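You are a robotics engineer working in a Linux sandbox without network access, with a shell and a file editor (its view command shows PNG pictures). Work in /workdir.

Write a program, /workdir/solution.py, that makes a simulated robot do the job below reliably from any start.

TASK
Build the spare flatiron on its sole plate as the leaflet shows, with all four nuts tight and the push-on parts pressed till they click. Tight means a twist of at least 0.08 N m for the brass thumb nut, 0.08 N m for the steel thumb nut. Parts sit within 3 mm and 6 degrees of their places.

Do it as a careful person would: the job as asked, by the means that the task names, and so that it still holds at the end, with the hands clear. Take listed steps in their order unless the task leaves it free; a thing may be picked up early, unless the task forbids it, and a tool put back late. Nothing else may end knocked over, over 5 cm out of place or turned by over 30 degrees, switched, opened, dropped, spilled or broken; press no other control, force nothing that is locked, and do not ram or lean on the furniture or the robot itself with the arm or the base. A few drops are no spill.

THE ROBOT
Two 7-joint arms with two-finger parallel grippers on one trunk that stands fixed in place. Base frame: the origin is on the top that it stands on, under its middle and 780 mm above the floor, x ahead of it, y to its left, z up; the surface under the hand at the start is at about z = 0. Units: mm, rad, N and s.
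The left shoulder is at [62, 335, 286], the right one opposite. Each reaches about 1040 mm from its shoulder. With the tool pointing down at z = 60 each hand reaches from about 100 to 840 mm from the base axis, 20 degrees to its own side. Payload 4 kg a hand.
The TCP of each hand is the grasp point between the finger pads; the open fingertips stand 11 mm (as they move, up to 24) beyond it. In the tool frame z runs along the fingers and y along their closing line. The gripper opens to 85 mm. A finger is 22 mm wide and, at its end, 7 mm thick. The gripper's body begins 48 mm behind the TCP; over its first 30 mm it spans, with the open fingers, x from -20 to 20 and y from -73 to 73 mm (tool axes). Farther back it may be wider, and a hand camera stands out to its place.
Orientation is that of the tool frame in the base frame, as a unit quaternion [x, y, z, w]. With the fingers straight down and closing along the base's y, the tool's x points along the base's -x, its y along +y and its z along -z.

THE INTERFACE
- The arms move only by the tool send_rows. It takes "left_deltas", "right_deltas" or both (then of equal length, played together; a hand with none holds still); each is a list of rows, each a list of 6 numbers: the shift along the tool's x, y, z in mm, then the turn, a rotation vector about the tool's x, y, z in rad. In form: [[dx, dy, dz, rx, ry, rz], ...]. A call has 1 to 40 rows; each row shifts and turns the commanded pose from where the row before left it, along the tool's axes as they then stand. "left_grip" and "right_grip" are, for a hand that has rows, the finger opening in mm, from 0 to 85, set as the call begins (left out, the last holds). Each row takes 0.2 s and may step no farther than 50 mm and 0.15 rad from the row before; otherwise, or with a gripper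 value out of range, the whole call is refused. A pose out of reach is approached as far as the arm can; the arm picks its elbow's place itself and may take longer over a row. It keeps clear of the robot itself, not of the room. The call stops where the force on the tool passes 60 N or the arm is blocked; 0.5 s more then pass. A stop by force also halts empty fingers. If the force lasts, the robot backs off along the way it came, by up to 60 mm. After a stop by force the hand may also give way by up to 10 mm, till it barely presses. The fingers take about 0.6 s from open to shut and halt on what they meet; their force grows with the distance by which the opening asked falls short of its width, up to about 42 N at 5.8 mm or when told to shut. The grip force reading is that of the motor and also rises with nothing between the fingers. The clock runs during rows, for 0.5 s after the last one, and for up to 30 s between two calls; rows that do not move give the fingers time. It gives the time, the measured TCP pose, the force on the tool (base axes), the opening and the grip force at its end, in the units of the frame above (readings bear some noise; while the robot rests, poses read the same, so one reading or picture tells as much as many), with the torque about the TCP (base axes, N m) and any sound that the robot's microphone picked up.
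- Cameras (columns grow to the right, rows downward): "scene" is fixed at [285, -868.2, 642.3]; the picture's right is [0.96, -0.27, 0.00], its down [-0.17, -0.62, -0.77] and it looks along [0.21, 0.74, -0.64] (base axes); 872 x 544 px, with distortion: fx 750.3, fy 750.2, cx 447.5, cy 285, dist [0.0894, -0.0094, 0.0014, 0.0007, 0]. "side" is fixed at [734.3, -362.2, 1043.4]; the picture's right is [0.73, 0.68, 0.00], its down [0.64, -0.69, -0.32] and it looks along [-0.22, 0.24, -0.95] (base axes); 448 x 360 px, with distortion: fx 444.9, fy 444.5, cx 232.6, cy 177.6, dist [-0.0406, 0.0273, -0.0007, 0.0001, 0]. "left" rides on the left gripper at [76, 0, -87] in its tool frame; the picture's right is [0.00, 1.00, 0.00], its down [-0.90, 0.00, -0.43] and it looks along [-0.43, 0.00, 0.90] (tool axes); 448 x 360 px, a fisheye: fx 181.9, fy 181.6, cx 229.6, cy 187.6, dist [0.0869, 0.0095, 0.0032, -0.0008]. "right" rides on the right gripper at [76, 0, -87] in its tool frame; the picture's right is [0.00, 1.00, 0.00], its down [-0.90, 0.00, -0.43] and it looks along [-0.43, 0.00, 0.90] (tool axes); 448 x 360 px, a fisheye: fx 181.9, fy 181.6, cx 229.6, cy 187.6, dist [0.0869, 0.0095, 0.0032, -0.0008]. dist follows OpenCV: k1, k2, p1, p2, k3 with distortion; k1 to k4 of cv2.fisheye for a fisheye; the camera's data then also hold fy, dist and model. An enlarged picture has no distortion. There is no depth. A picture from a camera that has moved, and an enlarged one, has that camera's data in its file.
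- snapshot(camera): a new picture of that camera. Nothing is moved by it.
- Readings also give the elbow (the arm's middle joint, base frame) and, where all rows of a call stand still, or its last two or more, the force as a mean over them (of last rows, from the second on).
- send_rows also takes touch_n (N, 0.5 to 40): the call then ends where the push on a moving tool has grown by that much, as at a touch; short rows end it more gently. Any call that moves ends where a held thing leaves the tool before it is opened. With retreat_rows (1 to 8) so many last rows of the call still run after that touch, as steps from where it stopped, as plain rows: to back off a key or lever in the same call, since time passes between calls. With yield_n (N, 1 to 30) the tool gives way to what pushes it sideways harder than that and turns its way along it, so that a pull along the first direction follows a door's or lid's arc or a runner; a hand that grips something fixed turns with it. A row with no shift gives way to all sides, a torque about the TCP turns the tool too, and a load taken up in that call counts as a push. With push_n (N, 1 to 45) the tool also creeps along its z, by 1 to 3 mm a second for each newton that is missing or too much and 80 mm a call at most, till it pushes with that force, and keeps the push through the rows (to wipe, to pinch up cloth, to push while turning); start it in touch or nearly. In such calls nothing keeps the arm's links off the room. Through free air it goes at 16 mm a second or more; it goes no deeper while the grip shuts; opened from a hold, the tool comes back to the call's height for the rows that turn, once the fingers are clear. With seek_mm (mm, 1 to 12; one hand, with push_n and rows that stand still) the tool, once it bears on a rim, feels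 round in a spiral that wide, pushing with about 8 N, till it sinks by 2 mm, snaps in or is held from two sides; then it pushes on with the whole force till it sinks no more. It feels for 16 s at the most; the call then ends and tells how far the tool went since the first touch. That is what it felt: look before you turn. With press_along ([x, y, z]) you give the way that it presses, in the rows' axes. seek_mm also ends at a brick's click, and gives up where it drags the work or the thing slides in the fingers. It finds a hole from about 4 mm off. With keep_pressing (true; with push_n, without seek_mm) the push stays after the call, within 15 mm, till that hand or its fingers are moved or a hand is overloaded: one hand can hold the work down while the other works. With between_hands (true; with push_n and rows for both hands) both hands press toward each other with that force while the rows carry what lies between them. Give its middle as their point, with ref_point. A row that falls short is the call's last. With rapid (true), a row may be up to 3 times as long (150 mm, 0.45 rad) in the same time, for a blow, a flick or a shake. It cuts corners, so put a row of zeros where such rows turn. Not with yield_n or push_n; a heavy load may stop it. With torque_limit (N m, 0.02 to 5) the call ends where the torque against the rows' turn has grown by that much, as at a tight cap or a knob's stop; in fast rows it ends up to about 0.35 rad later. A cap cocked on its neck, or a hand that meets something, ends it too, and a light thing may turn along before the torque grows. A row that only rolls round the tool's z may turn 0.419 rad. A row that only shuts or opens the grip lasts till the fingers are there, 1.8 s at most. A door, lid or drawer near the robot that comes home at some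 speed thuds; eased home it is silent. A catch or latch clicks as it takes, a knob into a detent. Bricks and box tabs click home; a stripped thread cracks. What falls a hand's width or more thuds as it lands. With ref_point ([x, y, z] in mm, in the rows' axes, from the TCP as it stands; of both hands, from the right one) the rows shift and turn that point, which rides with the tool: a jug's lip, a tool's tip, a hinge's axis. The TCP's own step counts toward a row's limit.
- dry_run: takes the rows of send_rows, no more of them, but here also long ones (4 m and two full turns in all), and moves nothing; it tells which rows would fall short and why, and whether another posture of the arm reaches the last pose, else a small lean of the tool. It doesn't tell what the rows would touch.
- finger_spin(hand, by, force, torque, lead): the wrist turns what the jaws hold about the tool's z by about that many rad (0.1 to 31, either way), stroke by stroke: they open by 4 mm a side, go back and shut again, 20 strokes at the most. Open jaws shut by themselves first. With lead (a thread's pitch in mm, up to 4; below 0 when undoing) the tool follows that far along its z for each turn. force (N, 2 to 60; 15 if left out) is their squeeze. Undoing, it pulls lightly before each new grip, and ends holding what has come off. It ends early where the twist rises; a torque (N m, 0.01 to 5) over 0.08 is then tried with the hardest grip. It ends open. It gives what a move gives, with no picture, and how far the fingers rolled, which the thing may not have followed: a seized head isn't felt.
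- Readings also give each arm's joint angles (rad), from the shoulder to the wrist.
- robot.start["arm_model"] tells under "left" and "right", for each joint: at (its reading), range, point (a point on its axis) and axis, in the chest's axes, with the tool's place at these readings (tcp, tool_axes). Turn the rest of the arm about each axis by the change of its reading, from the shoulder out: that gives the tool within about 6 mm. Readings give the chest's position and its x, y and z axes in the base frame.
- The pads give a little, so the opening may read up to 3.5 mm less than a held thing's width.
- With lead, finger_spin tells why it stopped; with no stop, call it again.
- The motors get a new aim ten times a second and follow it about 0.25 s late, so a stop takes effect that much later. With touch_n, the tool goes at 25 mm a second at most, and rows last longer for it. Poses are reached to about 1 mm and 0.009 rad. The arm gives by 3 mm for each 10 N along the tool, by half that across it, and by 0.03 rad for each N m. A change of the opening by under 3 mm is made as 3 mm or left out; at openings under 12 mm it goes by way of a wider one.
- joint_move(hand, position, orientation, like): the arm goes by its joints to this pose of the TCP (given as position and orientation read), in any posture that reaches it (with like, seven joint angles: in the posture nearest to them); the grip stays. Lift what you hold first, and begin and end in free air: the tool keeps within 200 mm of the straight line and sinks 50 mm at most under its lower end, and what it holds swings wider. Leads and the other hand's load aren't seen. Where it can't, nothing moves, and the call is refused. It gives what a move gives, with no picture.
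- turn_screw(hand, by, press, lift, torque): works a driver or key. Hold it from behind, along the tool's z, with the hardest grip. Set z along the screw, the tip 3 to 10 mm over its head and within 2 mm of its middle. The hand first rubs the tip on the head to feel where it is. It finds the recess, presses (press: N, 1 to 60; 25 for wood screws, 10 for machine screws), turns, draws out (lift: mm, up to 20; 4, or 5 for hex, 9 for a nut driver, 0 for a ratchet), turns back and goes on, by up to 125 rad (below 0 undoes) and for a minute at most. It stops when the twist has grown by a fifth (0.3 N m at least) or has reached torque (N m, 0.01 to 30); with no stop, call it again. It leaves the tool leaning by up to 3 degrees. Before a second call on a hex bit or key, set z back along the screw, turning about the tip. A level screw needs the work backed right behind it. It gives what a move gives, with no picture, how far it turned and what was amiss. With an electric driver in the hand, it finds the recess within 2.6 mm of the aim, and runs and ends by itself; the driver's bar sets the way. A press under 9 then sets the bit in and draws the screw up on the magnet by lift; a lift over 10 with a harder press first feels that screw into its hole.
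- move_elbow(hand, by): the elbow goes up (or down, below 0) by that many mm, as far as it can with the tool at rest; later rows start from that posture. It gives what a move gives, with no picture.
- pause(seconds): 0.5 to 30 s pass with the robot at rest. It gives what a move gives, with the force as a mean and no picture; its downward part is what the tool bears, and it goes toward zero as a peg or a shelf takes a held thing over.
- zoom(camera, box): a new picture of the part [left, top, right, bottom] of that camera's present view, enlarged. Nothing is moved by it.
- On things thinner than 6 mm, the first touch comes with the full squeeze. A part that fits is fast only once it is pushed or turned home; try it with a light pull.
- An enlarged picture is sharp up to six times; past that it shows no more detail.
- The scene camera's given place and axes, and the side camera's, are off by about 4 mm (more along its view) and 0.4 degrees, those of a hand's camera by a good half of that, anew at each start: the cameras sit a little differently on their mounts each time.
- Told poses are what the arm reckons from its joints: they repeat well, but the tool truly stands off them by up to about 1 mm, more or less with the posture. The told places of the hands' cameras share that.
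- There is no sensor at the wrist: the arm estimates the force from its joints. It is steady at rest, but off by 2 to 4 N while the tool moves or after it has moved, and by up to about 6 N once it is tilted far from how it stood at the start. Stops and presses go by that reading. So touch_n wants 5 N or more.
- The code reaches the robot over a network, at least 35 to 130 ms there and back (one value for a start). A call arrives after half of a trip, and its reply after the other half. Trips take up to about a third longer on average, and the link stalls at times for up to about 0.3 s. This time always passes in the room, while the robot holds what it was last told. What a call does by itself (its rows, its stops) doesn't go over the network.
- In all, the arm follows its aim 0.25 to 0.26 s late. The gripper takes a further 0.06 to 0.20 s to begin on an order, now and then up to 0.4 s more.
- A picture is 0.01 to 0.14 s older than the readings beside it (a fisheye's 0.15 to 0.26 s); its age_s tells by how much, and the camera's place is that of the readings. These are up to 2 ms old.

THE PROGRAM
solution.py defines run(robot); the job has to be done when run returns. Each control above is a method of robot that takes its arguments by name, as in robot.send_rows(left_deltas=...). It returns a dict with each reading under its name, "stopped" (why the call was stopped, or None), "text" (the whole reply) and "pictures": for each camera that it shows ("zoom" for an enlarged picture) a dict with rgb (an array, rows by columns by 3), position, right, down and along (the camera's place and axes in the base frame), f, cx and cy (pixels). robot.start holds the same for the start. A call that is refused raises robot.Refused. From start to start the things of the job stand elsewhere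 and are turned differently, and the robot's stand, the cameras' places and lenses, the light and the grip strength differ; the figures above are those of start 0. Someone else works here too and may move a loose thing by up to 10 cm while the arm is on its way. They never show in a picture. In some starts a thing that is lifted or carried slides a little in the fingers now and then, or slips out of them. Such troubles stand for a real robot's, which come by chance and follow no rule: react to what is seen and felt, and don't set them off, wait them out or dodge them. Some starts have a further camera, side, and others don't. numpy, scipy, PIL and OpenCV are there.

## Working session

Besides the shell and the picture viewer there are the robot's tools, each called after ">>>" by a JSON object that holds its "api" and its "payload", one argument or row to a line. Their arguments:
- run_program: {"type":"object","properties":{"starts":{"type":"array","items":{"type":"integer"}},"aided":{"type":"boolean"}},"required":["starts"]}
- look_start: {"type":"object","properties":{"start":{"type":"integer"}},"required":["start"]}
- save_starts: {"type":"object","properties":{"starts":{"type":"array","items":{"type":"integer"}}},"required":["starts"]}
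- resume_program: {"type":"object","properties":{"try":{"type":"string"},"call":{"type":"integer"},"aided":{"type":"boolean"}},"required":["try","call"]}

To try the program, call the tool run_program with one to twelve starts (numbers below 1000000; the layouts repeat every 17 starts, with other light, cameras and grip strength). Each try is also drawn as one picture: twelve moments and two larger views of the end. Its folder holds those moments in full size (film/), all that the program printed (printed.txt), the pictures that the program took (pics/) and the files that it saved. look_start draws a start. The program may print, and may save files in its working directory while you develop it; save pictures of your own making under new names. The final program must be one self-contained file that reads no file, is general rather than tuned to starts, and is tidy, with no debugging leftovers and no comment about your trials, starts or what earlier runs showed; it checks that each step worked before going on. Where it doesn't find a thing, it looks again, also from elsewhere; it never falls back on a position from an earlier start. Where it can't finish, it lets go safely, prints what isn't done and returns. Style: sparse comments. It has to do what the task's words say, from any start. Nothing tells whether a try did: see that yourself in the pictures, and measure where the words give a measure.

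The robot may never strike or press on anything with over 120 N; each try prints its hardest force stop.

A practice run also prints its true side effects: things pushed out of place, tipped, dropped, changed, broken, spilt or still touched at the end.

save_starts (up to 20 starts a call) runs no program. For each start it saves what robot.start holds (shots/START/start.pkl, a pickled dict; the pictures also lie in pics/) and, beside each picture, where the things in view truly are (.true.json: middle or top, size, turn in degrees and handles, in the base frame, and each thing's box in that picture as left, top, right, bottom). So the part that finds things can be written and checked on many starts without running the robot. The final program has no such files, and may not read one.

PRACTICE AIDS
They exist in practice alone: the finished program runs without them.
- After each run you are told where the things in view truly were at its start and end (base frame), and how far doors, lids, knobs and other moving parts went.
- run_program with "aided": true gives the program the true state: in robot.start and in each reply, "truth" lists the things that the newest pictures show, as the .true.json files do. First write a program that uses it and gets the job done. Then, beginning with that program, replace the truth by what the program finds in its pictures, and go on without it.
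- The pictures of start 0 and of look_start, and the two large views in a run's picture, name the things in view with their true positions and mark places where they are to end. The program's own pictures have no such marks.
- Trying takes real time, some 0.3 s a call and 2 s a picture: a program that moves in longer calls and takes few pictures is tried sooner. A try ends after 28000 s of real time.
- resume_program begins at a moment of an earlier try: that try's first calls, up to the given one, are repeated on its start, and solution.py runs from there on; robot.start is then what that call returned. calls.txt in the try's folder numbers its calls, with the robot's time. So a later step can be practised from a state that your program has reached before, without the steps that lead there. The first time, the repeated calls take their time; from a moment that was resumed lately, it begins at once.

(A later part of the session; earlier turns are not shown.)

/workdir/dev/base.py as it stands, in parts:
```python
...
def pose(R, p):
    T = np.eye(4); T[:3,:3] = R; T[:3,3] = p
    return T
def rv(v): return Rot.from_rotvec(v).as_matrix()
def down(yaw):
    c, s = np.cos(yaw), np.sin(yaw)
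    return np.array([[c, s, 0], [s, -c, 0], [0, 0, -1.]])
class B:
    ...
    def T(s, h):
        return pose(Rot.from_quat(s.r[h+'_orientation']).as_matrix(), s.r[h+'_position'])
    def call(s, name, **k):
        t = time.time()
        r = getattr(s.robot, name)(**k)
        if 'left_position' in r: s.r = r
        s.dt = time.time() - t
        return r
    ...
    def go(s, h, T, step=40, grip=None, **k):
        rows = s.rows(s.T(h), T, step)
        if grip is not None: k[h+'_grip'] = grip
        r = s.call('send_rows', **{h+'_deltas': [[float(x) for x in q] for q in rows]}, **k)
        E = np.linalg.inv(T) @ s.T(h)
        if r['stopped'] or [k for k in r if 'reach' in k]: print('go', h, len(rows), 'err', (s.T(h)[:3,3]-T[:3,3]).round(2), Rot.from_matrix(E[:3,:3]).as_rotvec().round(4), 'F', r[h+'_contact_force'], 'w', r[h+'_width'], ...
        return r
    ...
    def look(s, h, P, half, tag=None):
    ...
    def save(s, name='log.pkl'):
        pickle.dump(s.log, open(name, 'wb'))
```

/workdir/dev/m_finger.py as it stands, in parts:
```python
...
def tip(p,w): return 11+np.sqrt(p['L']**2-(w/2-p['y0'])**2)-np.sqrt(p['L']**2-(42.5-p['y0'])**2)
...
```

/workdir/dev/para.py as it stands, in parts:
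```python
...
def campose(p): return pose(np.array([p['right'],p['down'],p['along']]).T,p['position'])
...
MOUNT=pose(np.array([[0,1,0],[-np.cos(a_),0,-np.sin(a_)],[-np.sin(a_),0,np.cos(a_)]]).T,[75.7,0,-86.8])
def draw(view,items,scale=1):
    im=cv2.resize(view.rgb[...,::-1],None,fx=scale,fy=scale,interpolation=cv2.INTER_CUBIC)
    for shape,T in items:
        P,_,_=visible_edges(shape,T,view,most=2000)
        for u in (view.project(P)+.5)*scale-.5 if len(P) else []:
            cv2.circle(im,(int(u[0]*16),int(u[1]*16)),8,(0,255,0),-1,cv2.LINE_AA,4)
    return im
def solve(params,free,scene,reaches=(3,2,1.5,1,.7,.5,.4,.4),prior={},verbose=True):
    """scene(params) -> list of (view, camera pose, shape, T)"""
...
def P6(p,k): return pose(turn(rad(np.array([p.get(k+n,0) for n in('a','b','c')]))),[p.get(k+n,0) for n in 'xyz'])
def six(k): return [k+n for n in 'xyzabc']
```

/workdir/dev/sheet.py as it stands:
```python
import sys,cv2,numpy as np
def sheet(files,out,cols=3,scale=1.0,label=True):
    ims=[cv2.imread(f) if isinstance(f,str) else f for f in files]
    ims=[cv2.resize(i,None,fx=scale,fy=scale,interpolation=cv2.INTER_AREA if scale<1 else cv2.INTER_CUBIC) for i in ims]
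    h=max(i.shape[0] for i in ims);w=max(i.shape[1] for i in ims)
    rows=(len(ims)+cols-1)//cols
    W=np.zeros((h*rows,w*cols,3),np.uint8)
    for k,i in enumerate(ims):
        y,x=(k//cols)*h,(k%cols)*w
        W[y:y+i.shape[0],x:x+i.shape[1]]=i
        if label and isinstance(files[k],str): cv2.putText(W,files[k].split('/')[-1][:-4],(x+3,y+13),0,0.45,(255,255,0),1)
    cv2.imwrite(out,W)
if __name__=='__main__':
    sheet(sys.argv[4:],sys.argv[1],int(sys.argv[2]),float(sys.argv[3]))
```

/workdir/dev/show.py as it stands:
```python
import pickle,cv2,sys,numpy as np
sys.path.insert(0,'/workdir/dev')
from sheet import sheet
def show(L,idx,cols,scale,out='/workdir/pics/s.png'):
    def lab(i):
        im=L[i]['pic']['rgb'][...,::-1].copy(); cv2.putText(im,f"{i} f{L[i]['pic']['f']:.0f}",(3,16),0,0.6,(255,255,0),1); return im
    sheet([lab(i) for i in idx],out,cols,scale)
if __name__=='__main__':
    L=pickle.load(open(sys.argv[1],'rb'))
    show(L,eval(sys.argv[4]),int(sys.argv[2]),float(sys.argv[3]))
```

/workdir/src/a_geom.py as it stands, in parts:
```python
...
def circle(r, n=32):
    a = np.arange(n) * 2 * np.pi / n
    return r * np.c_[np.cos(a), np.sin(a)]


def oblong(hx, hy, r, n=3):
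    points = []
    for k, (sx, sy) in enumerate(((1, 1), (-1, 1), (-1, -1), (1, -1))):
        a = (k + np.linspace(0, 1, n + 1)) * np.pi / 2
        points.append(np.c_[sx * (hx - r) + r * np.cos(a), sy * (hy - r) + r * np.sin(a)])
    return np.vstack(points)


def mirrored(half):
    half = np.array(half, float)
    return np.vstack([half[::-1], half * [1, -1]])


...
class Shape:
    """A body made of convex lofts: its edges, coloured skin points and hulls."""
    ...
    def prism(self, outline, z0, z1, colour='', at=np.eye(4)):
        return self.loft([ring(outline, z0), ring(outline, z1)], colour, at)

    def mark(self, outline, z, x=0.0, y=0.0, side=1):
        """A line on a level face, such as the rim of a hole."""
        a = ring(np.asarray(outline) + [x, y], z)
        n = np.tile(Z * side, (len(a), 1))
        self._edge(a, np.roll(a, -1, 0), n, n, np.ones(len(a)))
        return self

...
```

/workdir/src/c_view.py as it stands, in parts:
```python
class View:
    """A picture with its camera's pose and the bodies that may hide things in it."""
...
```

View /workdir/pics/s.png

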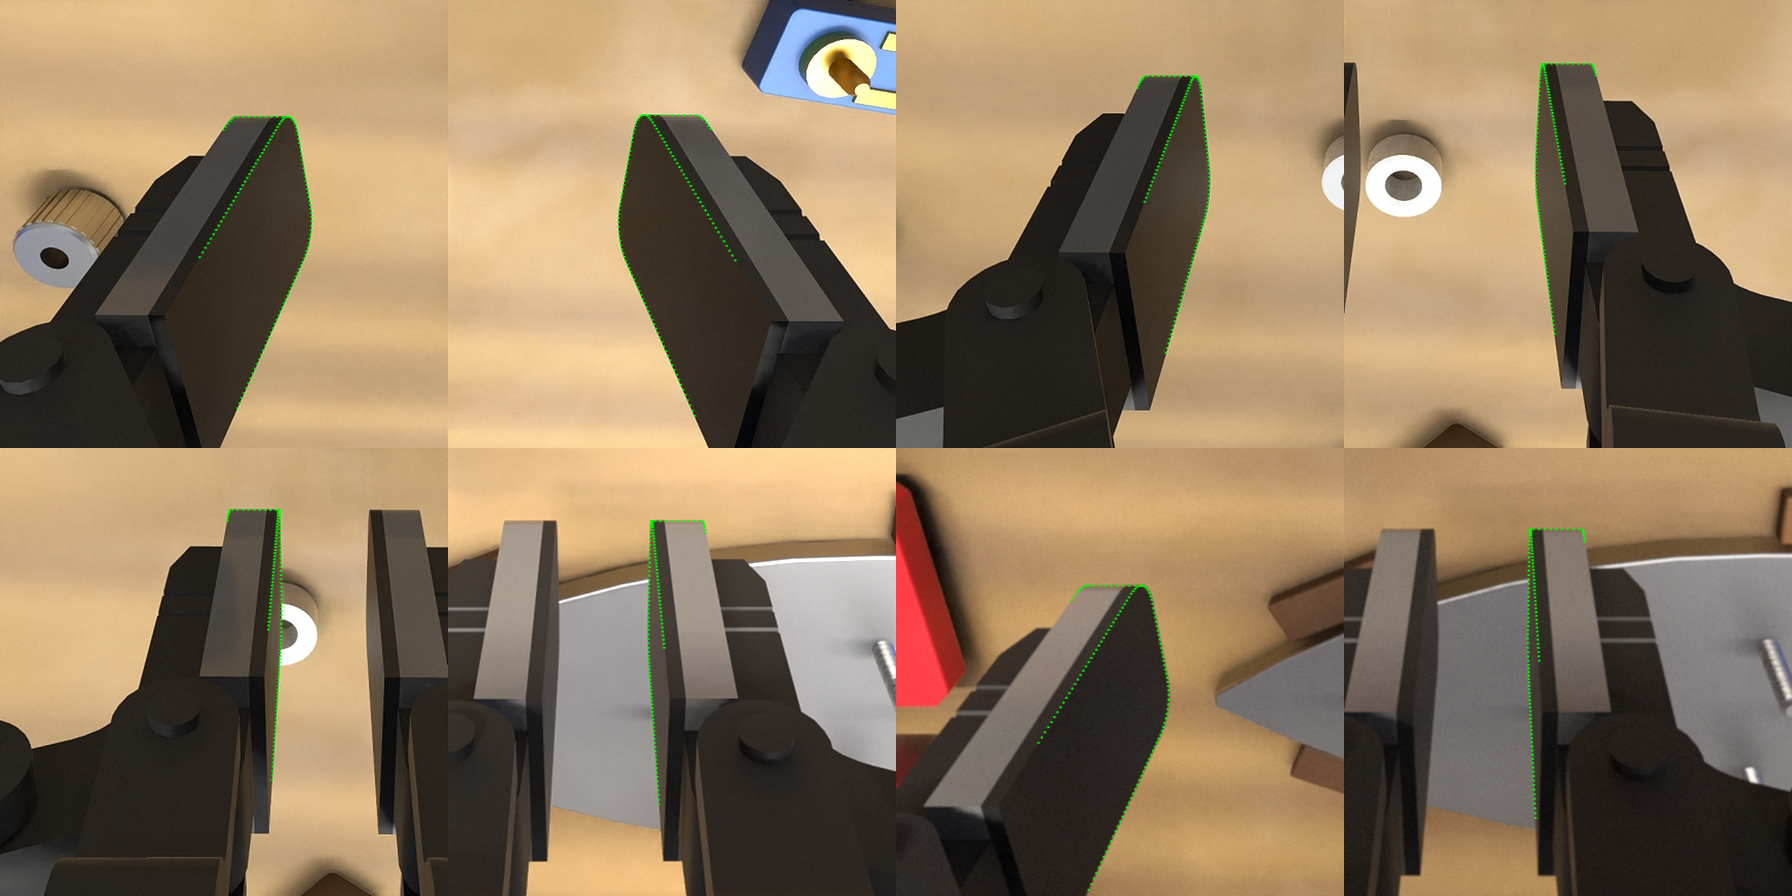

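```bash
cd /workdir
cat > dev/e4.py <<'EOF'
def run(robot):
    b = B(robot)
    D = np.radians
    tr = {t['name'].split()[-1]:np.array(t['centre']) for t in robot.start['truth']}
    U=np.array([.7071,.7071,0]);V=np.array([-.7071,.7071,0]);O=np.array([478,-27,15.])
    def jm(h,T,like):
        b.call('joint_move', hand=h, position=list(T[:3,3]), orientation=list(Rot.from_matrix(T[:3,:3]).as_quat()), like=like)
    def fingers(h):
        for w in (85,55,25):
            b.call('send_rows', **{h+'_deltas':[[0]*6]*4, h+'_grip':w})
            for s in (-1,1): b.look(h,(b.T(h)@[0,s*(w/2+3),8,1])[:3],26,'finger')
        b.call('send_rows', **{h+'_deltas':[[0]*6]*4, h+'_grip':85})
    def at(h,P,yaw,z,back=40,tilt=0):
        y=D(yaw); R=down(y)@rv([0,D(tilt),0])
        b.go(h,pose(R,[P[0]-back*np.cos(y),P[1]-back*np.sin(y),z])); b.call('pause',seconds=0.8)
    def sole(h):
        b.look(h,O,130,'sole')
        for du,dv in ((-75,22),(-75,-22),(-25,22),(-25,-22),(25,20),(25,-20),(75,0)): b.look(h,O+du*U+dv*V+[0,0,10],38,'sole')
        for du in (-56,56): b.look(h,O+du*U+[0,0,50],25,'sole')
    h='right'
    jm(h,pose(down(D(135)),[400,-190,200]),[0,0.6,0,1.5,0,1.0,1.3])
    at(h,[400,-190],135,90,0); fingers(h)
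    at(h,O,135,130)
    for yaw,z,back,tilt in ((135,110,40,0),(45,110,40,0),(-45,110,40,0),(-45,110,0,35),(-90,200,40,0)):
        at(h,O,yaw,z,back,tilt); sole(h)
    for yaw in (-45,45,135):
        for n,dus in (('plate',(-45,0,45)),('element',(-45,0,45))):
            at(h,tr[n]+20*U,yaw,70,30)
            for du in dus: b.look(h,tr[n]+du*U,40,n)
    b.go(h,pose(down(D(90)),[400,-380,220]))
    h='left'
    jm(h,pose(down(D(-45)),[560,-60,200]),[0.6,0.7,0,1.2,0,1.2,0])
    at(h,[600,-60],-45,130,0); fingers(h)
    for yaw,z,back,tilt in ((-45,110,40,0),(45,110,40,0),(-135,110,40,0)):
        at(h,O,yaw,z,back,tilt); sole(h)
    for yaw in (-135,-45,45):
        for n,z in (('deck',120),('cover',120),('handle',130)):
            at(h,tr[n],yaw,z,50)
            for du in (-65,-20,20,65): b.look(h,tr[n]+du*U,48,n)
            if n=='handle':
                for P in ([800,130,15],[755,165,15],[700,-30,15],[800,75,15],[616,16,15]): b.look(h,P,30,'misc')
    b.go(h,pose(down(D(0)),[560,250,280]))
    p=robot.start['pictures']['scene']
    def sc(P,half,tag):
        q=np.array([p['right'],p['down'],p['along']])@(np.array(P)-p['position']); u,v=p['cx']+p['f']*q[0]/q[2],p['cy']+p['f']*q[1]/q[2]; k=p['f']/q[2]*half
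        r=b.call('zoom',camera='scene',box=[int(max(0,u-k*1.6)),int(max(0,v-k)),int(min(872,u+k*1.6)),int(min(544,v+k))]); b.log.append(dict(h='scene',pic=r['pictures']['zoom'],tag=tag))
    sc(O+[0,0,20],60,'sole')
    for n in ('handle','cover','plate','deck'): sc(tr[n],60,n)
    b.save()
EOF
cat dev/base.py dev/e4.py > solution.py
```

```text
(no output)
```

>>> {"api": "run_program", "payload": {
  "starts": [0,10],
  "aided": true
}}

```text
start 0: the program ran to its end; ended at 139 s after 230 calls; force stops 0; side effects: none; picture: runs/007_start0/film.png
truly, at the start (base frame, mm): beige heating element middle [244.0, -152.0, 18.0], turned 45.0 degrees; black pressure plate middle [304.0, -212.0, 20.0], turned 45.0 degrees; white ceramic spacer middle [337.0, -335.0, 13.0], turned 78.0 degrees; blue thermostat middle [603.0, -173.0, 18.0], turned -135.0 degrees; brown terminal block middle [228.0, -281.0, 19.0], turned 79.0 degrees; shiny iron cover middle [618.0, 200.0, 29.0], turned 45.0 degrees; red iron deck middle [677.0, 125.0, 21.0], turned 45.0 degrees; brass thumb nut middle [342.0, -425.0, 7.0], turned -43.0 degrees; brass thumb nut middle [473.0, -131.0, 14.0], turned -100.0 degrees; yellow spindle middle [264.0, -375.0, 6.0], turned 78.0 degrees; green thermal fuse middle [525.0, -243.0, 16.0], turned -163.0 degrees; steel thumb nut middle [392.0, -366.0, 15.0], turned 103.0 degrees; steel thumb nut middle [452.0, -254.0, 15.0], turned 120.0 degrees; black temperature knob middle [408.0, -141.0, 15.0], turned -61.0 degrees; red iron handle middle [749.0, -26.0, 22.0], turned -129.0 degrees; small pilot bulb middle [616.0, 16.0, 15.0], turned -102.0 degrees
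truly, at the end (base frame, mm): beige heating element middle [244.0, -152.0, 18.0], turned 45.0 degrees; black pressure plate middle [304.0, -212.0, 20.0], turned 45.0 degrees; white ceramic spacer middle [337.0, -335.0, 13.0], turned 78.0 degrees; blue thermostat middle [603.0, -173.0, 18.0], turned -135.0 degrees; brown terminal block middle [228.0, -281.0, 19.0], turned 79.0 degrees; shiny iron cover middle [618.0, 200.0, 29.0], turned 45.0 degrees; red iron deck middle [677.0, 125.0, 21.0], turned 45.0 degrees; brass thumb nut middle [342.0, -425.0, 7.0], turned -43.0 degrees; brass thumb nut middle [473.0, -131.0, 14.0], turned -100.0 degrees; yellow spindle middle [264.0, -375.0, 6.0], turned 78.0 degrees; green thermal fuse middle [525.0, -243.0, 16.0], turned -163.0 degrees; steel thumb nut middle [392.0, -366.0, 15.0], turned 103.0 degrees; steel thumb nut middle [452.0, -254.0, 15.0], turned 120.0 degrees; black temperature knob middle [408.0, -141.0, 15.0], turned -61.0 degrees; red iron handle middle [749.0, -26.0, 22.0], turned -129.0 degrees; small pilot bulb middle [616.0, 16.0, 15.0], turned -102.0 degrees
go right 12 err [  0.18 -23.08   0.4 ] [-0.0053 -0.0022 -0.6453] F [0.1, 0.7, -2.5] w 85.1 q [0.024, 1.133, -1.377, 1.58, 1.124, 1.395, -1.66] t 31.9 real 4.95 None ['right hand out of reach, approached as far as the arm can']
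go right 7 err [-28.1   4.9   0.2] [ 0.1925 -0.5913 -0.6285] F [0.3, 0.7, -2.3] w 85.1 q [0.024, 1.133, -1.379, 1.581, 1.124, 1.395, -1.658] t 34.7 real 0.8 None ['right hand out of reach, approached as far as the arm can']
go right 11 err [-28.1 -35.1 -89.8] [-0.0062 -0.     -1.4327] F [0.3, 0.8, -2.5] w 85.1 q [0.024, 1.133, -1.379, 1.581, 1.124, 1.395, -1.658] t 37.6 real 0.77 None ['right hand out of reach, approached as far as the arm can']
go left 7 err [-46.46  75.54  -3.8 ] [ 0.0034 -0.0029  0.0058] F [-0.6, -0.1, -0.3] w 85.1 q [0.342, 1.351, -0.201, 0.042, 0.199, 1.744, 2.012] t 108.8 real 2.67 None ['left hand out of reach, approached as far as the arm can']
go left 7 err [-4.84  5.74  0.3 ] [ 0.0031  0.0074 -0.0014] F [1.5, -0.7, 0.1] w 85.1 q [0.452, 1.344, 0.042, 0.035, -0.038, 1.754, 0.333] t 121.1 real 2.15 None ['left hand out of reach, approached as far as the arm can']
go left 7 err [-23.74  42.86  -2.8 ] [-0.0008  0.0018 -0.0068] F [-0.1, 0.2, 0.7] w 85.1 q [0.51, 1.344, 0.288, 0.037, -0.284, 1.761, -1.292] t 134.1 real 2.07 None ['left hand out of reach, approached as far as the arm can']

start 10: the program ran to its end; ended at 137 s after 230 calls; force stops 0; side effects: none; picture: runs/007_start10/film.png
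truly, at the start (base frame, mm): beige heating element middle [244.0, -152.0, 18.0], turned 45.0 degrees; black pressure plate middle [304.0, -212.0, 20.0], turned 45.0 degrees; white ceramic spacer middle [487.0, -312.0, 4.0], turned 171.0 degrees; blue thermostat middle [420.0, -319.0, 18.0], turned 48.0 degrees; brown terminal block middle [351.0, -407.0, 19.0], turned -85.0 degrees; shiny iron cover middle [618.0, 200.0, 29.0], turned 45.0 degrees; red iron deck middle [677.0, 125.0, 21.0], turned 45.0 degrees; brass thumb nut middle [473.0, -275.0, 14.0], turned 52.0 degrees; brass thumb nut middle [416.0, -158.0, 14.0], turned -134.0 degrees; yellow spindle middle [302.0, -388.0, 9.0], turned -122.0 degrees; green thermal fuse middle [468.0, -178.0, 16.0], turned -116.0 degrees; steel thumb nut middle [571.0, -136.0, 15.0], turned 135.0 degrees; steel thumb nut middle [550.0, -251.0, 6.0], turned 20.0 degrees; black temperature knob middle [372.0, -123.0, 15.0], turned -58.0 degrees; red iron handle middle [742.0, 71.0, 47.0], turned 45.0 degrees; small pilot bulb middle [642.0, -130.0, 15.0], turned -172.0 degrees
truly, at the end (base frame, mm): beige heating element middle [244.0, -152.0, 18.0], turned 45.0 degrees; black pressure plate middle [304.0, -212.0, 20.0], turned 45.0 degrees; white ceramic spacer middle [487.0, -312.0, 4.0], turned 171.0 degrees; blue thermostat middle [420.0, -319.0, 18.0], turned 48.0 degrees; brown terminal block middle [351.0, -407.0, 19.0], turned -85.0 degrees; shiny iron cover middle [618.0, 200.0, 29.0], turned 45.0 degrees; red iron deck middle [677.0, 125.0, 21.0], turned 45.0 degrees; brass thumb nut middle [473.0, -275.0, 14.0], turned 52.0 degrees; brass thumb nut middle [416.0, -158.0, 14.0], turned -134.0 degrees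; yellow spindle middle [302.0, -388.0, 9.0], turned -122.0 degrees; green thermal fuse middle [468.0, -178.0, 16.0], turned -116.0 degrees; steel thumb nut middle [571.0, -136.0, 15.0], turned 135.0 degrees; steel thumb nut middle [550.0, -251.0, 6.0], turned 20.0 degrees; black temperature knob middle [372.0, -123.0, 15.0], turned -58.0 degrees; red iron handle middle [742.0, 71.0, 47.0], turned 45.0 degrees; small pilot bulb middle [642.0, -130.0, 15.0], turned -172.0 degrees
8.1000e-03 -1.7592e+00] F [0.7, -0.9, 1.1] w 85.3 q [-0.024, 1.576, -1.965, 1.709, 1.525, 1.962, -0.717] t 49.3 real 1.12 None ['right hand out of reach, approached as far as the arm can']
go right 13 err [209.17  48.44  35.9 ] [-4.0000e-04  5.1000e-03 -1.7619e+00] F [0.6, -1.0, 1.0] w 85.3 q [-0.024, 1.576, -1.965, 1.707, 1.524, 1.963, -0.714] t 51.8 real 0.87 None ['right hand out of reach, approached as far as the arm can']
go right 6 err [149.17 150.87  35.9 ] [-0.0034  0.0029 -0.1911] F [0.8, -0.9, 0.9] w 85.3 q [-0.024, 1.576, -1.965, 1.707, 1.524, 1.963, -0.714] t 54.4 real 0.78 None ['right hand out of reach, approached as far as the arm can']
go right 6 err [209.17  90.87  35.9 ] [-0.0034  0.0029 -0.1911] F [0.7, -0.9, 0.8] w 85.3 q [-0.024, 1.576, -1.965, 1.707, 1.524, 1.963, -0.714] t 56.9 real 0.78 None ['right hand out of reach, approached as far as the arm can']
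go right 10 err [106.74 150.87  35.9 ] [-4.8000e-03 -3.0000e-04  1.3797e+00] F [0.6, -0.8, 0.9] w 85.3 q [-0.024, 1.576, -1.965, 1.707, 1.524, 1.963, -0.714] t 59.4 real 0.9 None ['right hand out of reach, approached as far as the arm can']
go right 10 err [166.64  90.87  35.9 ] [-4.8000e-03 -3.0000e-04  1.3797e+00] F [0.7, -0.9, 0.9] w 85.3 q [-0.024, 1.576, -1.965, 1.707, 1.524, 1.963, -0.714] t 62.0 real 0.93 None ['right hand out of reach, approached as far as the arm can']
go right 9 err [  46.1  311.8 -114.1] [-0.0043  0.0014  0.5943] F [0.7, -1.0, 0.9] w 85.3 q [-0.024, 1.576, -1.965, 1.707, 1.524, 1.963, -0.714] t 64.5 real 0.8 None ['right hand out of reach, approached as far as the arm can']
go left 5 err [102.88 -38.38  14.1 ] [-0.0004 -0.0063 -0.0166] F [5.2, 0.4, 0.3] w 84.5 q [0.707, 0.883, 0.152, 1.079, -0.126, 1.194, 0.208] t 84.1 real 1.12 None ['left hand out of reach, approached as far as the arm can']
go left 12 err [102.58  18.08  14.  ] [ 0.0063 -0.0094  1.5542] F [5.3, 0.4, 0.1] w 84.5 q [0.705, 0.887, 0.15, 1.075, -0.126, 1.199, 0.206] t 87.4 real 0.87 None ['left hand out of reach, approached as far as the arm can']
go left 12 err [ 46.02 -38.48  14.  ] [-0.0094 -0.0063 -1.5874] F [5.2, 0.4, 0.3] w 84.5 q [0.705, 0.887, 0.15, 1.075, -0.126, 1.199, 0.206] t 90.7 real 0.92 None ['left hand out of reach, approached as far as the arm can']
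go left 5 err [-24.86  25.44  -2.6 ] [-0.0003 -0.0045 -0.0023] F [-1.3, -0.3, -1.2] w 84.8 q [0.278, 1.358, -0.173, 0.021, 0.175, 1.759, 2.075] t 104.5 real 2.15 None ['left hand out of reach, approached as far as the arm can']
```

```bash
cd /workdir
cat >> dev/para.py <<'EOF'
from functools import lru_cache
def tipz(w): return 11+np.sqrt(57.27**2-(w/2-5.78)**2)-np.sqrt(57.27**2-36.72**2)
@lru_cache(200)
def pads(w):
    hx,r,th,ln=10.92,4.7,6.55,37.5
    a=np.linspace(0,np.pi/2,5)
    out=np.vstack([[[-hx,-ln],[hx,-ln]],np.c_[hx-r+r*np.cos(a),-r+r*np.sin(a)],np.c_[-hx+r-r*np.sin(a),-r+r*np.cos(a)]])
    s=Shape(.7); R=np.array([[1,0,0],[0,0,-1],[0,1,0]])
    s.prism(out,-th-w/2-.15,-w/2-.15,at=pose(R,[0,0,tipz(w)])).prism(out,w/2+.15,th+w/2+.15,at=pose(R,[0,0,tipz(w)]))
    e=s.edges; z=e[:,2]-tipz(w)
    s.edges=e[~((abs(e[:,1])>w/2+th)&(z<-7))&(z>-30)]
    return s
@lru_cache(200)
def mask(w):
    s=Shape(50)
    for k in (-1,1):
        s.prism(oblong(11,7,.1,1)+[0,k*(w/2+7)],tipz(w)-38,tipz(w)); s.prism(oblong(20,16,.1,1)+[0,k*(w/2+17)],-80,tipz(w)-37)
    return s
def mount(p,k): return pose(P6(p,k)[:3,:3]@MOUNT[:3,:3],MOUNT[:3,3]+P6(p,k)[:3,3])
def calib(L,h,sig=.6):
    V=[(View(l['pic'],None),round(l['width']/5)*5) for l in L if l['tag']=='finger' and l['h']==h]
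    p={n:0 for n in six('')}
    sc=lambda p:[(v,mount(p,''),pads(w),np.eye(4)) for v,w in V]
    p=solve(p,list('xyz'),sc,(4,3,2.5,2,1.5),verbose=False)
    p=solve(p,six(''),sc,(1,.7,.5,.4,.3),dict(x=9,y=9,z=9,a=sig,b=sig,c=sig))
    return p
def load(run):
    L=pickle.load(open(f'/workdir/runs/{run}/log.pkl','rb'))
    for l in L:
        l['v']=View(l['pic'],campose(l['pic']))
        if l['h']!='scene':
            l['tool']=campose(l['pic'])@inv(MOUNT); l['v'].screens=[(mask(round(l['width'])),l['tool'],1.5)]
    return L
EOF
cat > dev/m_plate.py <<'EOF'
exec(open('/workdir/dev/para.py').read())
L=load('007_start0')
cal={h:calib(L,h) for h in ('left','right')}
pickle.dump(cal,open('/workdir/dev/cal0.pkl','wb'))
def outline(p,k,xs):
    return mirrored([(p[k+'x0'],p[k+'w']-p[k+'ch']),(p[k+'x0']+p[k+'ch'],p[k+'w'])]+[(x,p[f'{k}w{x}']) for x in xs]+[(p[k+'x1'],p[k+'w1'])])
xs=(-30,-15,0,15,30,45)
p={'px0':-66,'pw':28,'pch':4,'px1':67,'pw1':8,'pw-30':28,'pw-15':27.7,'pw0':26.5,'pw15':24,'pw30':20.5,'pw45':16,'l':56,'sx':-30,'sy':19,'tx':18,'rl':3.1,'rs':3.7,'r0':4.1,'rt':3.1,'l2':-56}
@lru_cache(50)
def plate_(items,th):
    p=dict(items)
    s=Shape(1.5).prism(outline(p,'p',xs),-th,0)
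    for x,y,r in ((p['l'],0,p['rl']),(p['l2'],0,p['rl']),(p['sx'],p['sy'],p['rs']),(p['sx'],-p['sy'],p['rs']),(0,0,p['r0']),(p['tx'],0,p['rt'])): s.mark(circle(r,24),0,x,y)
    return s
shape=list(p)
p.update(dict(Px=304,Py=-212,Pz=23,Pc=45,Pa=0,Pb=0,Ex=244,Ey=-152,Ez=20,Ec=45,Ea=0,Eb=0))
for n,x in cal['right'].items(): p['R'+n]=x
def scene(p):
    it=tuple((k,p[k]) for k in shape)
    return [(l['v'],l['tool']@mount(p,'R'),plate_(it,7 if l['tag']=='plate' else 4),P6(p,'P' if l['tag']=='plate' else 'E')) for l in L if l['tag'] in('plate','element')]
p=solve(p,['Px','Py','Pz','Pc','Ex','Ey','Ez','Ec'],scene,(3,2,1.5,1))
p=solve(p,six('P')+six('E')+shape,scene,(1.5,1,.7,.5))
p=solve(p,six('P')+six('E')+shape+['Ra','Rb','Rc','Rx','Ry'],scene,(.7,.5,.4))
S=scene(p); sheet([draw(S[i][0],[S[i][2:]]) for i in (0,1,2,4,6,7,8,16)],'pics/s.png',4,.8)
EOF
time python3 dev/m_plate.py
```

```text
x=1.42(0.23) y=-1.10(0.18) z=0.09(0.22) a=0.11(0.06) b=-0.11(0.14) c=-0.19(0.06) | rms 0.051 support 0.83
x=1.16(0.22) y=1.47(0.17) z=-2.01(0.21) a=0.07(0.06) b=0.10(0.14) c=0.09(0.06) | rms 0.031 support 0.92Traceback (most recent call last):
  File "/workdir/dev/m_plate.py", line 21, in <module>
    p=solve(p,['Px','Py','Pz','Pc','Ex','Ey','Ez','Ec'],scene,(3,2,1.5,1))
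  File "<string>", line 21, in solve
  File "/workdir/dev/m_plate.py", line 20, in scene
    return [(l['v'],l['tool']@mount(p,'R'),plate_(it,7 if l['tag']=='plate' else 4),P6(p,'P' if l['tag']=='plate' else 'E')) for l in L if l['tag'] in('plate','element')]
                    ~^^^^^^^^
KeyError: 'tool'

real	0m0.887s
user	0m0.894s
sys	0m0.173s
```

View /workdir/pics/s.png

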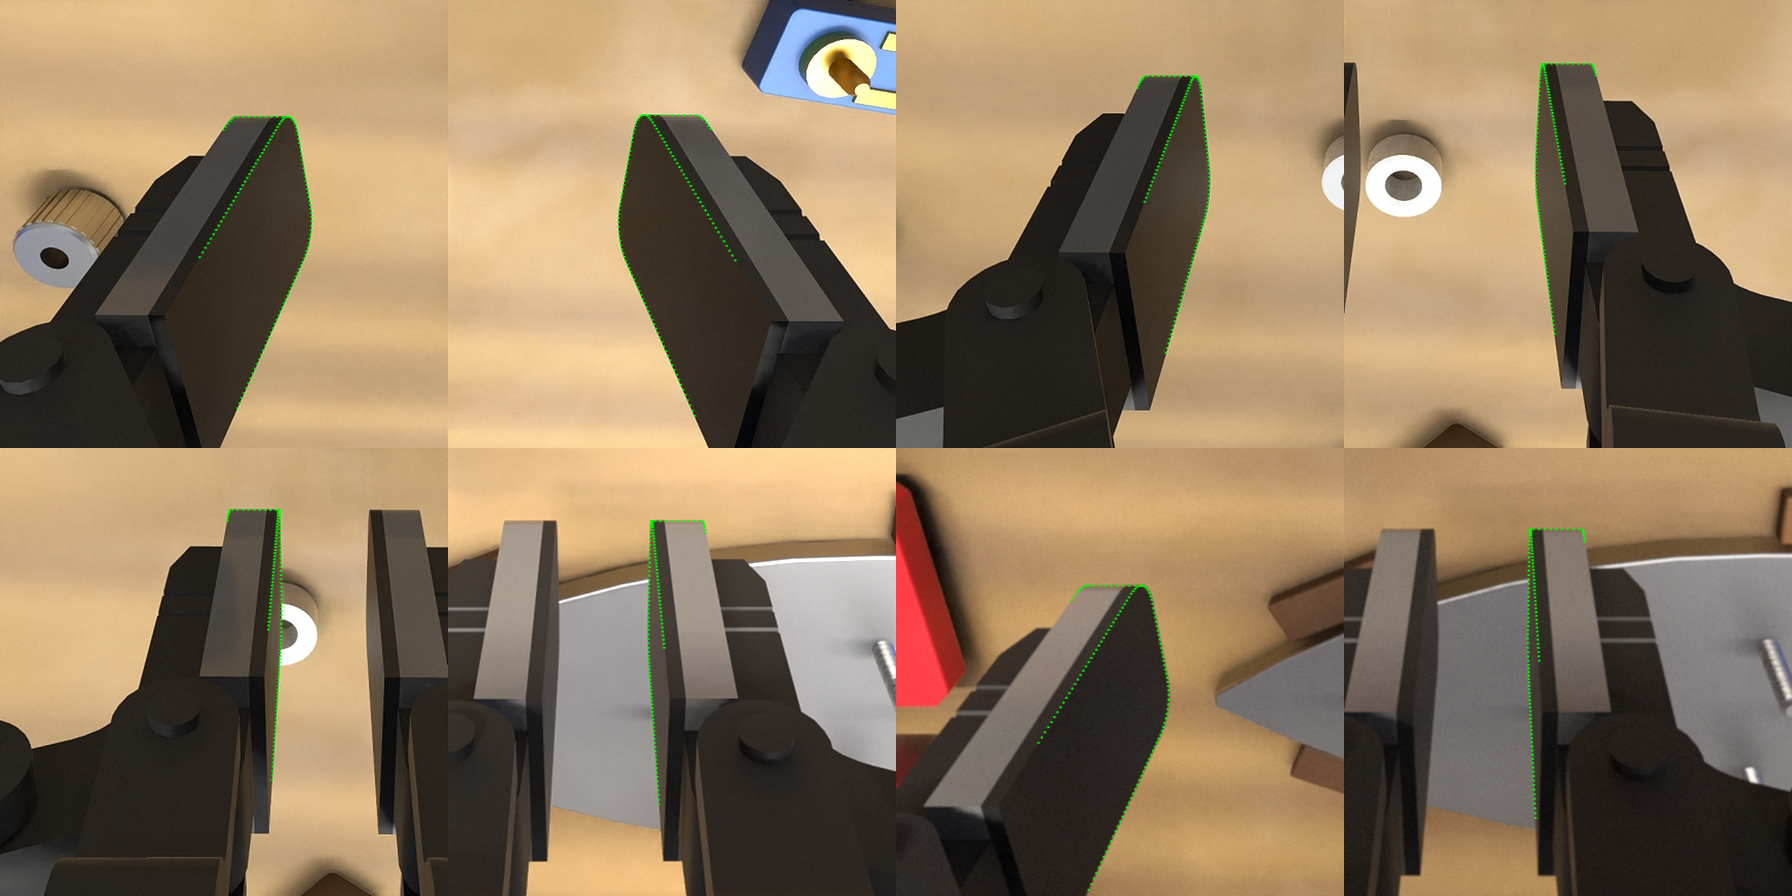

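```bash
cd /workdir; sed -i "s/if l\['tag'\] in('plate','element')\]/if l['tag'] in('plate','element') and l['h']!='scene']/" dev/m_plate.py; time python3 dev/m_plate.py
```

```text
x=1.42(0.23) y=-1.10(0.18) z=0.09(0.22) a=0.11(0.06) b=-0.11(0.14) c=-0.19(0.06) | rms 0.051 support 0.83
x=1.16(0.22) y=1.47(0.17) z=-2.01(0.21) a=0.07(0.06) b=0.10(0.14) c=0.09(0.06) | rms 0.031 support 0.92
Px=303.20(0.02) Py=-211.15(0.01) Pz=22.31(0.03) Pc=45.22(0.02) Ex=243.00(0.01) Ey=-151.20(0.01) Ez=19.09(0.03) Ec=45.34(0.02) | rms 0.185 support 0.92
Px=303.17(0.03) Py=-211.25(0.03) Pz=22.34(0.03) Pa=0.12(0.08) Pb=0.07(0.06) Pc=45.26(0.02) Ex=243.01(0.03) Ey=-151.23(0.03) Ez=19.06(0.03) Ea=0.12(0.08) Eb=0.27(0.06) Ec=45.32(0.02) px0=-65.82(0.06) pw=27.87(0.04) pch=3.98(0.10) px1=66.85(0.06) pw1=8.09(0.05) pw-30=27.92(0.03) pw-15=27.64(0.03) pw0=26.39(0.04) pw15=24.08(0.03) pw30=20.71(0.03) pw45=16.38(0.04) l=56.00(0.06) sx=-29.94(0.05) sy=18.99(0.02) tx=18.02(0.05) rl=3.20(0.02) rs=3.72(0.02) r0=4.23(0.03) rt=3.20(0.02) l2=-55.89(0.07) | rms 0.125 support 0.85
Px=302.87(0.18) Py=-210.94(0.17) Pz=22.32(0.75) Pa=0.09(0.08) Pb=0.04(0.06) Pc=44.05(0.60) Ex=242.76(0.17) Ey=-150.96(0.17) Ez=19.01(0.77) Ea=0.20(0.09) Eb=0.32(0.06) Ec=44.17(0.60) px0=-65.78(0.37) pw=27.84(0.16) pch=3.96(0.10) px1=66.87(0.38) pw1=8.02(0.07) pw-30=27.86(0.16) pw-15=27.60(0.15) pw0=26.33(0.15) pw15=24.03(0.15) pw30=20.65(0.16) pw45=16.32(0.18) l=55.99(0.32) sx=-29.93(0.17) sy=18.96(0.11) tx=18.00(0.11) rl=3.22(0.03) rs=3.72(0.03) r0=4.24(0.04) rt=3.22(0.03) l2=-55.86(0.32) Ra=0.22(0.03) Rb=0.16(0.04) Rc=1.34(0.60) Rx=0.97(0.28) Ry=3.01(0.48) | rms 0.105 support 0.82
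real	0m4.617s
user	0m5.268s
sys	0m0.271s
```

```bash
cd /workdir; cat > dev/m_deck.py <<'EOF'
exec(open('/workdir/dev/para.py').read())
L=load('007_start0'); cal=pickle.load(open('/workdir/dev/cal0.pkl','rb'))
def outline(p,k,xs):
    return mirrored([(p[k+'x0'],p[k+'w']-p[k+'ch']),(p[k+'x0']+p[k+'ch'],p[k+'w'])]+[(x,p[f'{k}w{x}']) for x in xs]+[(p[k+'x1'],p[k+'w1'])])
xs=(-30,-15,0,15,30,45,60)
p={'px0':-92,'pw':29,'pch':4,'px1':76,'pw1':11,'pw-30':29,'pw-15':29,'pw0':28,'pw15':26,'pw30':23.5,'pw45':20,'pw60':16,'l':56,'rl':3.4,'r0':7.3,'l2':-56}
@lru_cache(50)
def plate_(items,th):
    p=dict(items)
    s=Shape(1.5).prism(outline(p,'p',xs),-th,0)
    for x,y,r in ((p['l'],0,p['rl']),(p['l2'],0,p['rl']),(0,0,p['r0'])): s.mark(circle(r,24),0,x,y)
    return s
shape=list(p)
p.update(dict(Px=677+5.66,Py=125+5.66,Pz=25,Pc=45,Pa=0,Pb=0))
for n,x in cal['left'].items(): p['R'+n]=x
for src in ('tool','T'):
  def scene(p):
    it=tuple((k,p[k]) for k in shape)
    return [(l['v'],l[src]@mount(p,'R'),plate_(it,9),P6(p,'P')) for l in L if l['tag'] in('deck',) and l['h']!='scene']
  p=solve(p,['Px','Py','Pz','Pc'],scene,(3,2,1.5,1))
  p=solve(p,six('P')+shape,scene,(1.5,1,.7,.5))
# plate again with both pose sources, one station at a time
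pl=Shape(1.5).prism(mirrored([(-66,24),(-62,28),(-30,28),(-15,27.7),(0,26.45),(15,24.1),(30,20.75),(45,16.4),(67,8.1)]),-7,0)
for x,y,r in ((56,0,3.2),(-56,0,3.2),(-30,19,3.7),(-30,-19,3.7),(0,0,4.2),(18,0,3.2)): pl.mark(circle(r,24),0,x,y)
dk=plate_(tuple((k,p[k]) for k in shape),9)
for tag,sh,h,q,n in (('plate',pl,'right',dict(Px=303.6,Py=-212,Pz=23,Pc=45,Pa=0,Pb=0),3),('deck',dk,'left',dict(Px=682.6,Py=130.6,Pz=25,Pc=45,Pa=0,Pb=0),4)):
  V=[l for l in L if l['tag']==tag and l['h']!='scene']
  for src in ('tool','T'):
    print(tag,src)
    for i in range(3):
        solve(q,six('P'),lambda p:[(l['v'],l[src]@mount(cal[h],''),sh,P6(p,'P')) for l in V[n*i:n*i+n]],(3,2,1.5,1,.7,.5,.4))
EOF
python3 dev/m_deck.py | sed 's/([0-9.]*)//g'
```

```text
Px=682.05 Py=130.85 Pz=25.91 Pc=45.03 | rms 0.182 support 0.93
Px=682.04 Py=130.80 Pz=26.18 Pa=0.10 Pb=0.42 Pc=45.06 px0=-91.49 pw=28.88 pch=4.13 px1=75.67 pw1=10.86 pw-30=28.96 pw-15=28.75 pw0=27.79 pw15=26.03 pw30=23.51 pw45=20.20 pw60=16.12 l=56.00 rl=3.45 r0=7.10 l2=-56.12 | rms 0.114 support 0.89
Px=682.66 Py=130.69 Pz=25.77 Pc=44.95 | rms 0.247 support 0.89
Px=682.58 Py=130.52 Pz=28.02 Pa=0.19 Pb=0.47 Pc=44.97 px0=-90.12 pw=28.43 pch=4.02 px1=74.64 pw1=10.61 pw-30=28.51 pw-15=28.31 pw0=27.35 pw15=25.57 pw30=23.02 pw45=19.68 pw60=15.55 l=55.21 rl=3.41 r0=7.10 l2=-55.36 | rms 0.121 support 0.86
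plate tool
Px=303.20 Py=-211.02 Pz=21.95 Pa=-0.22 Pb=0.13 Pc=45.30 | rms 0.08 support 0.91
Px=302.83 Py=-211.28 Pz=21.96 Pa=0.01 Pb=0.04 Pc=45.28 | rms 0.068 support 0.92
Px=303.28 Py=-211.57 Pz=21.78 Pa=0.39 Pb=0.11 Pc=45.30 | rms 0.077 support 0.87
plate T
Px=303.83 Py=-211.99 Pz=22.42 Pa=-0.32 Pb=0.11 Pc=45.29 | rms 0.078 support 0.91
Px=303.81 Py=-212.39 Pz=22.74 Pa=-0.04 Pb=0.01 Pc=45.28 | rms 0.067 support 0.92
Px=303.96 Py=-212.59 Pz=22.67 Pa=0.27 Pb=0.03 Pc=45.32 | rms 0.077 support 0.87
deck tool
Px=681.96 Py=130.84 Pz=28.58 Pa=-0.11 Pb=0.60 Pc=45.03 | rms 0.091 support 0.87
Px=681.91 Py=130.45 Pz=28.54 Pa=-0.25 Pb=-0.75 Pc=44.74 | rms 0.123 support 0.78
Px=682.23 Py=130.87 Pz=29.21 Pa=0.21 Pb=-0.65 Pc=45.08 | rms 0.106 support 0.82
deck T
Px=682.78 Py=130.81 Pz=27.72 Pa=-0.13 Pb=0.50 Pc=44.99 | rms 0.091 support 0.87
Px=682.14 Py=130.47 Pz=27.56 Pa=-0.22 Pb=-0.72 Pc=44.62 | rms 0.123 support 0.78
Px=682.69 Py=130.43 Pz=28.37 Pa=0.20 Pb=-0.71 Pc=44.93 | rms 0.104 support 0.82
```

```bash
cd /workdir
python3 - <<'EOF'
exec(open('/workdir/dev/para.py').read())
from show import show
L=load('007_start0');M=load('007_start10')
print([(i,l['tag'],l['h'][0]) for i,l in enumerate(L) if i==0 or l['tag']!=L[i-1]['tag']])
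show([M[-5],M[-4],M[-3],L[-3]],range(4),2,1)
EOF
```

```text
[(0, 'finger', 'r'), (6, 'sole', 'r'), (56, 'plate', 'r'), (59, 'element', 'r'), (62, 'plate', 'r'), (65, 'element', 'r'), (68, 'plate', 'r'), (71, 'element', 'r'), (74, 'finger', 'l'), (80, 'sole', 'l'), (110, 'deck', 'l'), (114, 'cover', 'l'), (118, 'handle', 'l'), (122, 'misc', 'l'), (127, 'deck', 'l'), (131, 'cover', 'l'), (135, 'handle', 'l'), (139, 'misc', 'l'), (144, 'deck', 'l'), (148, 'cover', 'l'), (152, 'handle', 'l'), (156, 'misc', 'l'), (161, 'sole', 's'), (162, 'handle', 's'), (163, 'cover', 's'), (164, 'plate', 's'), (165, 'deck', 's')]
```

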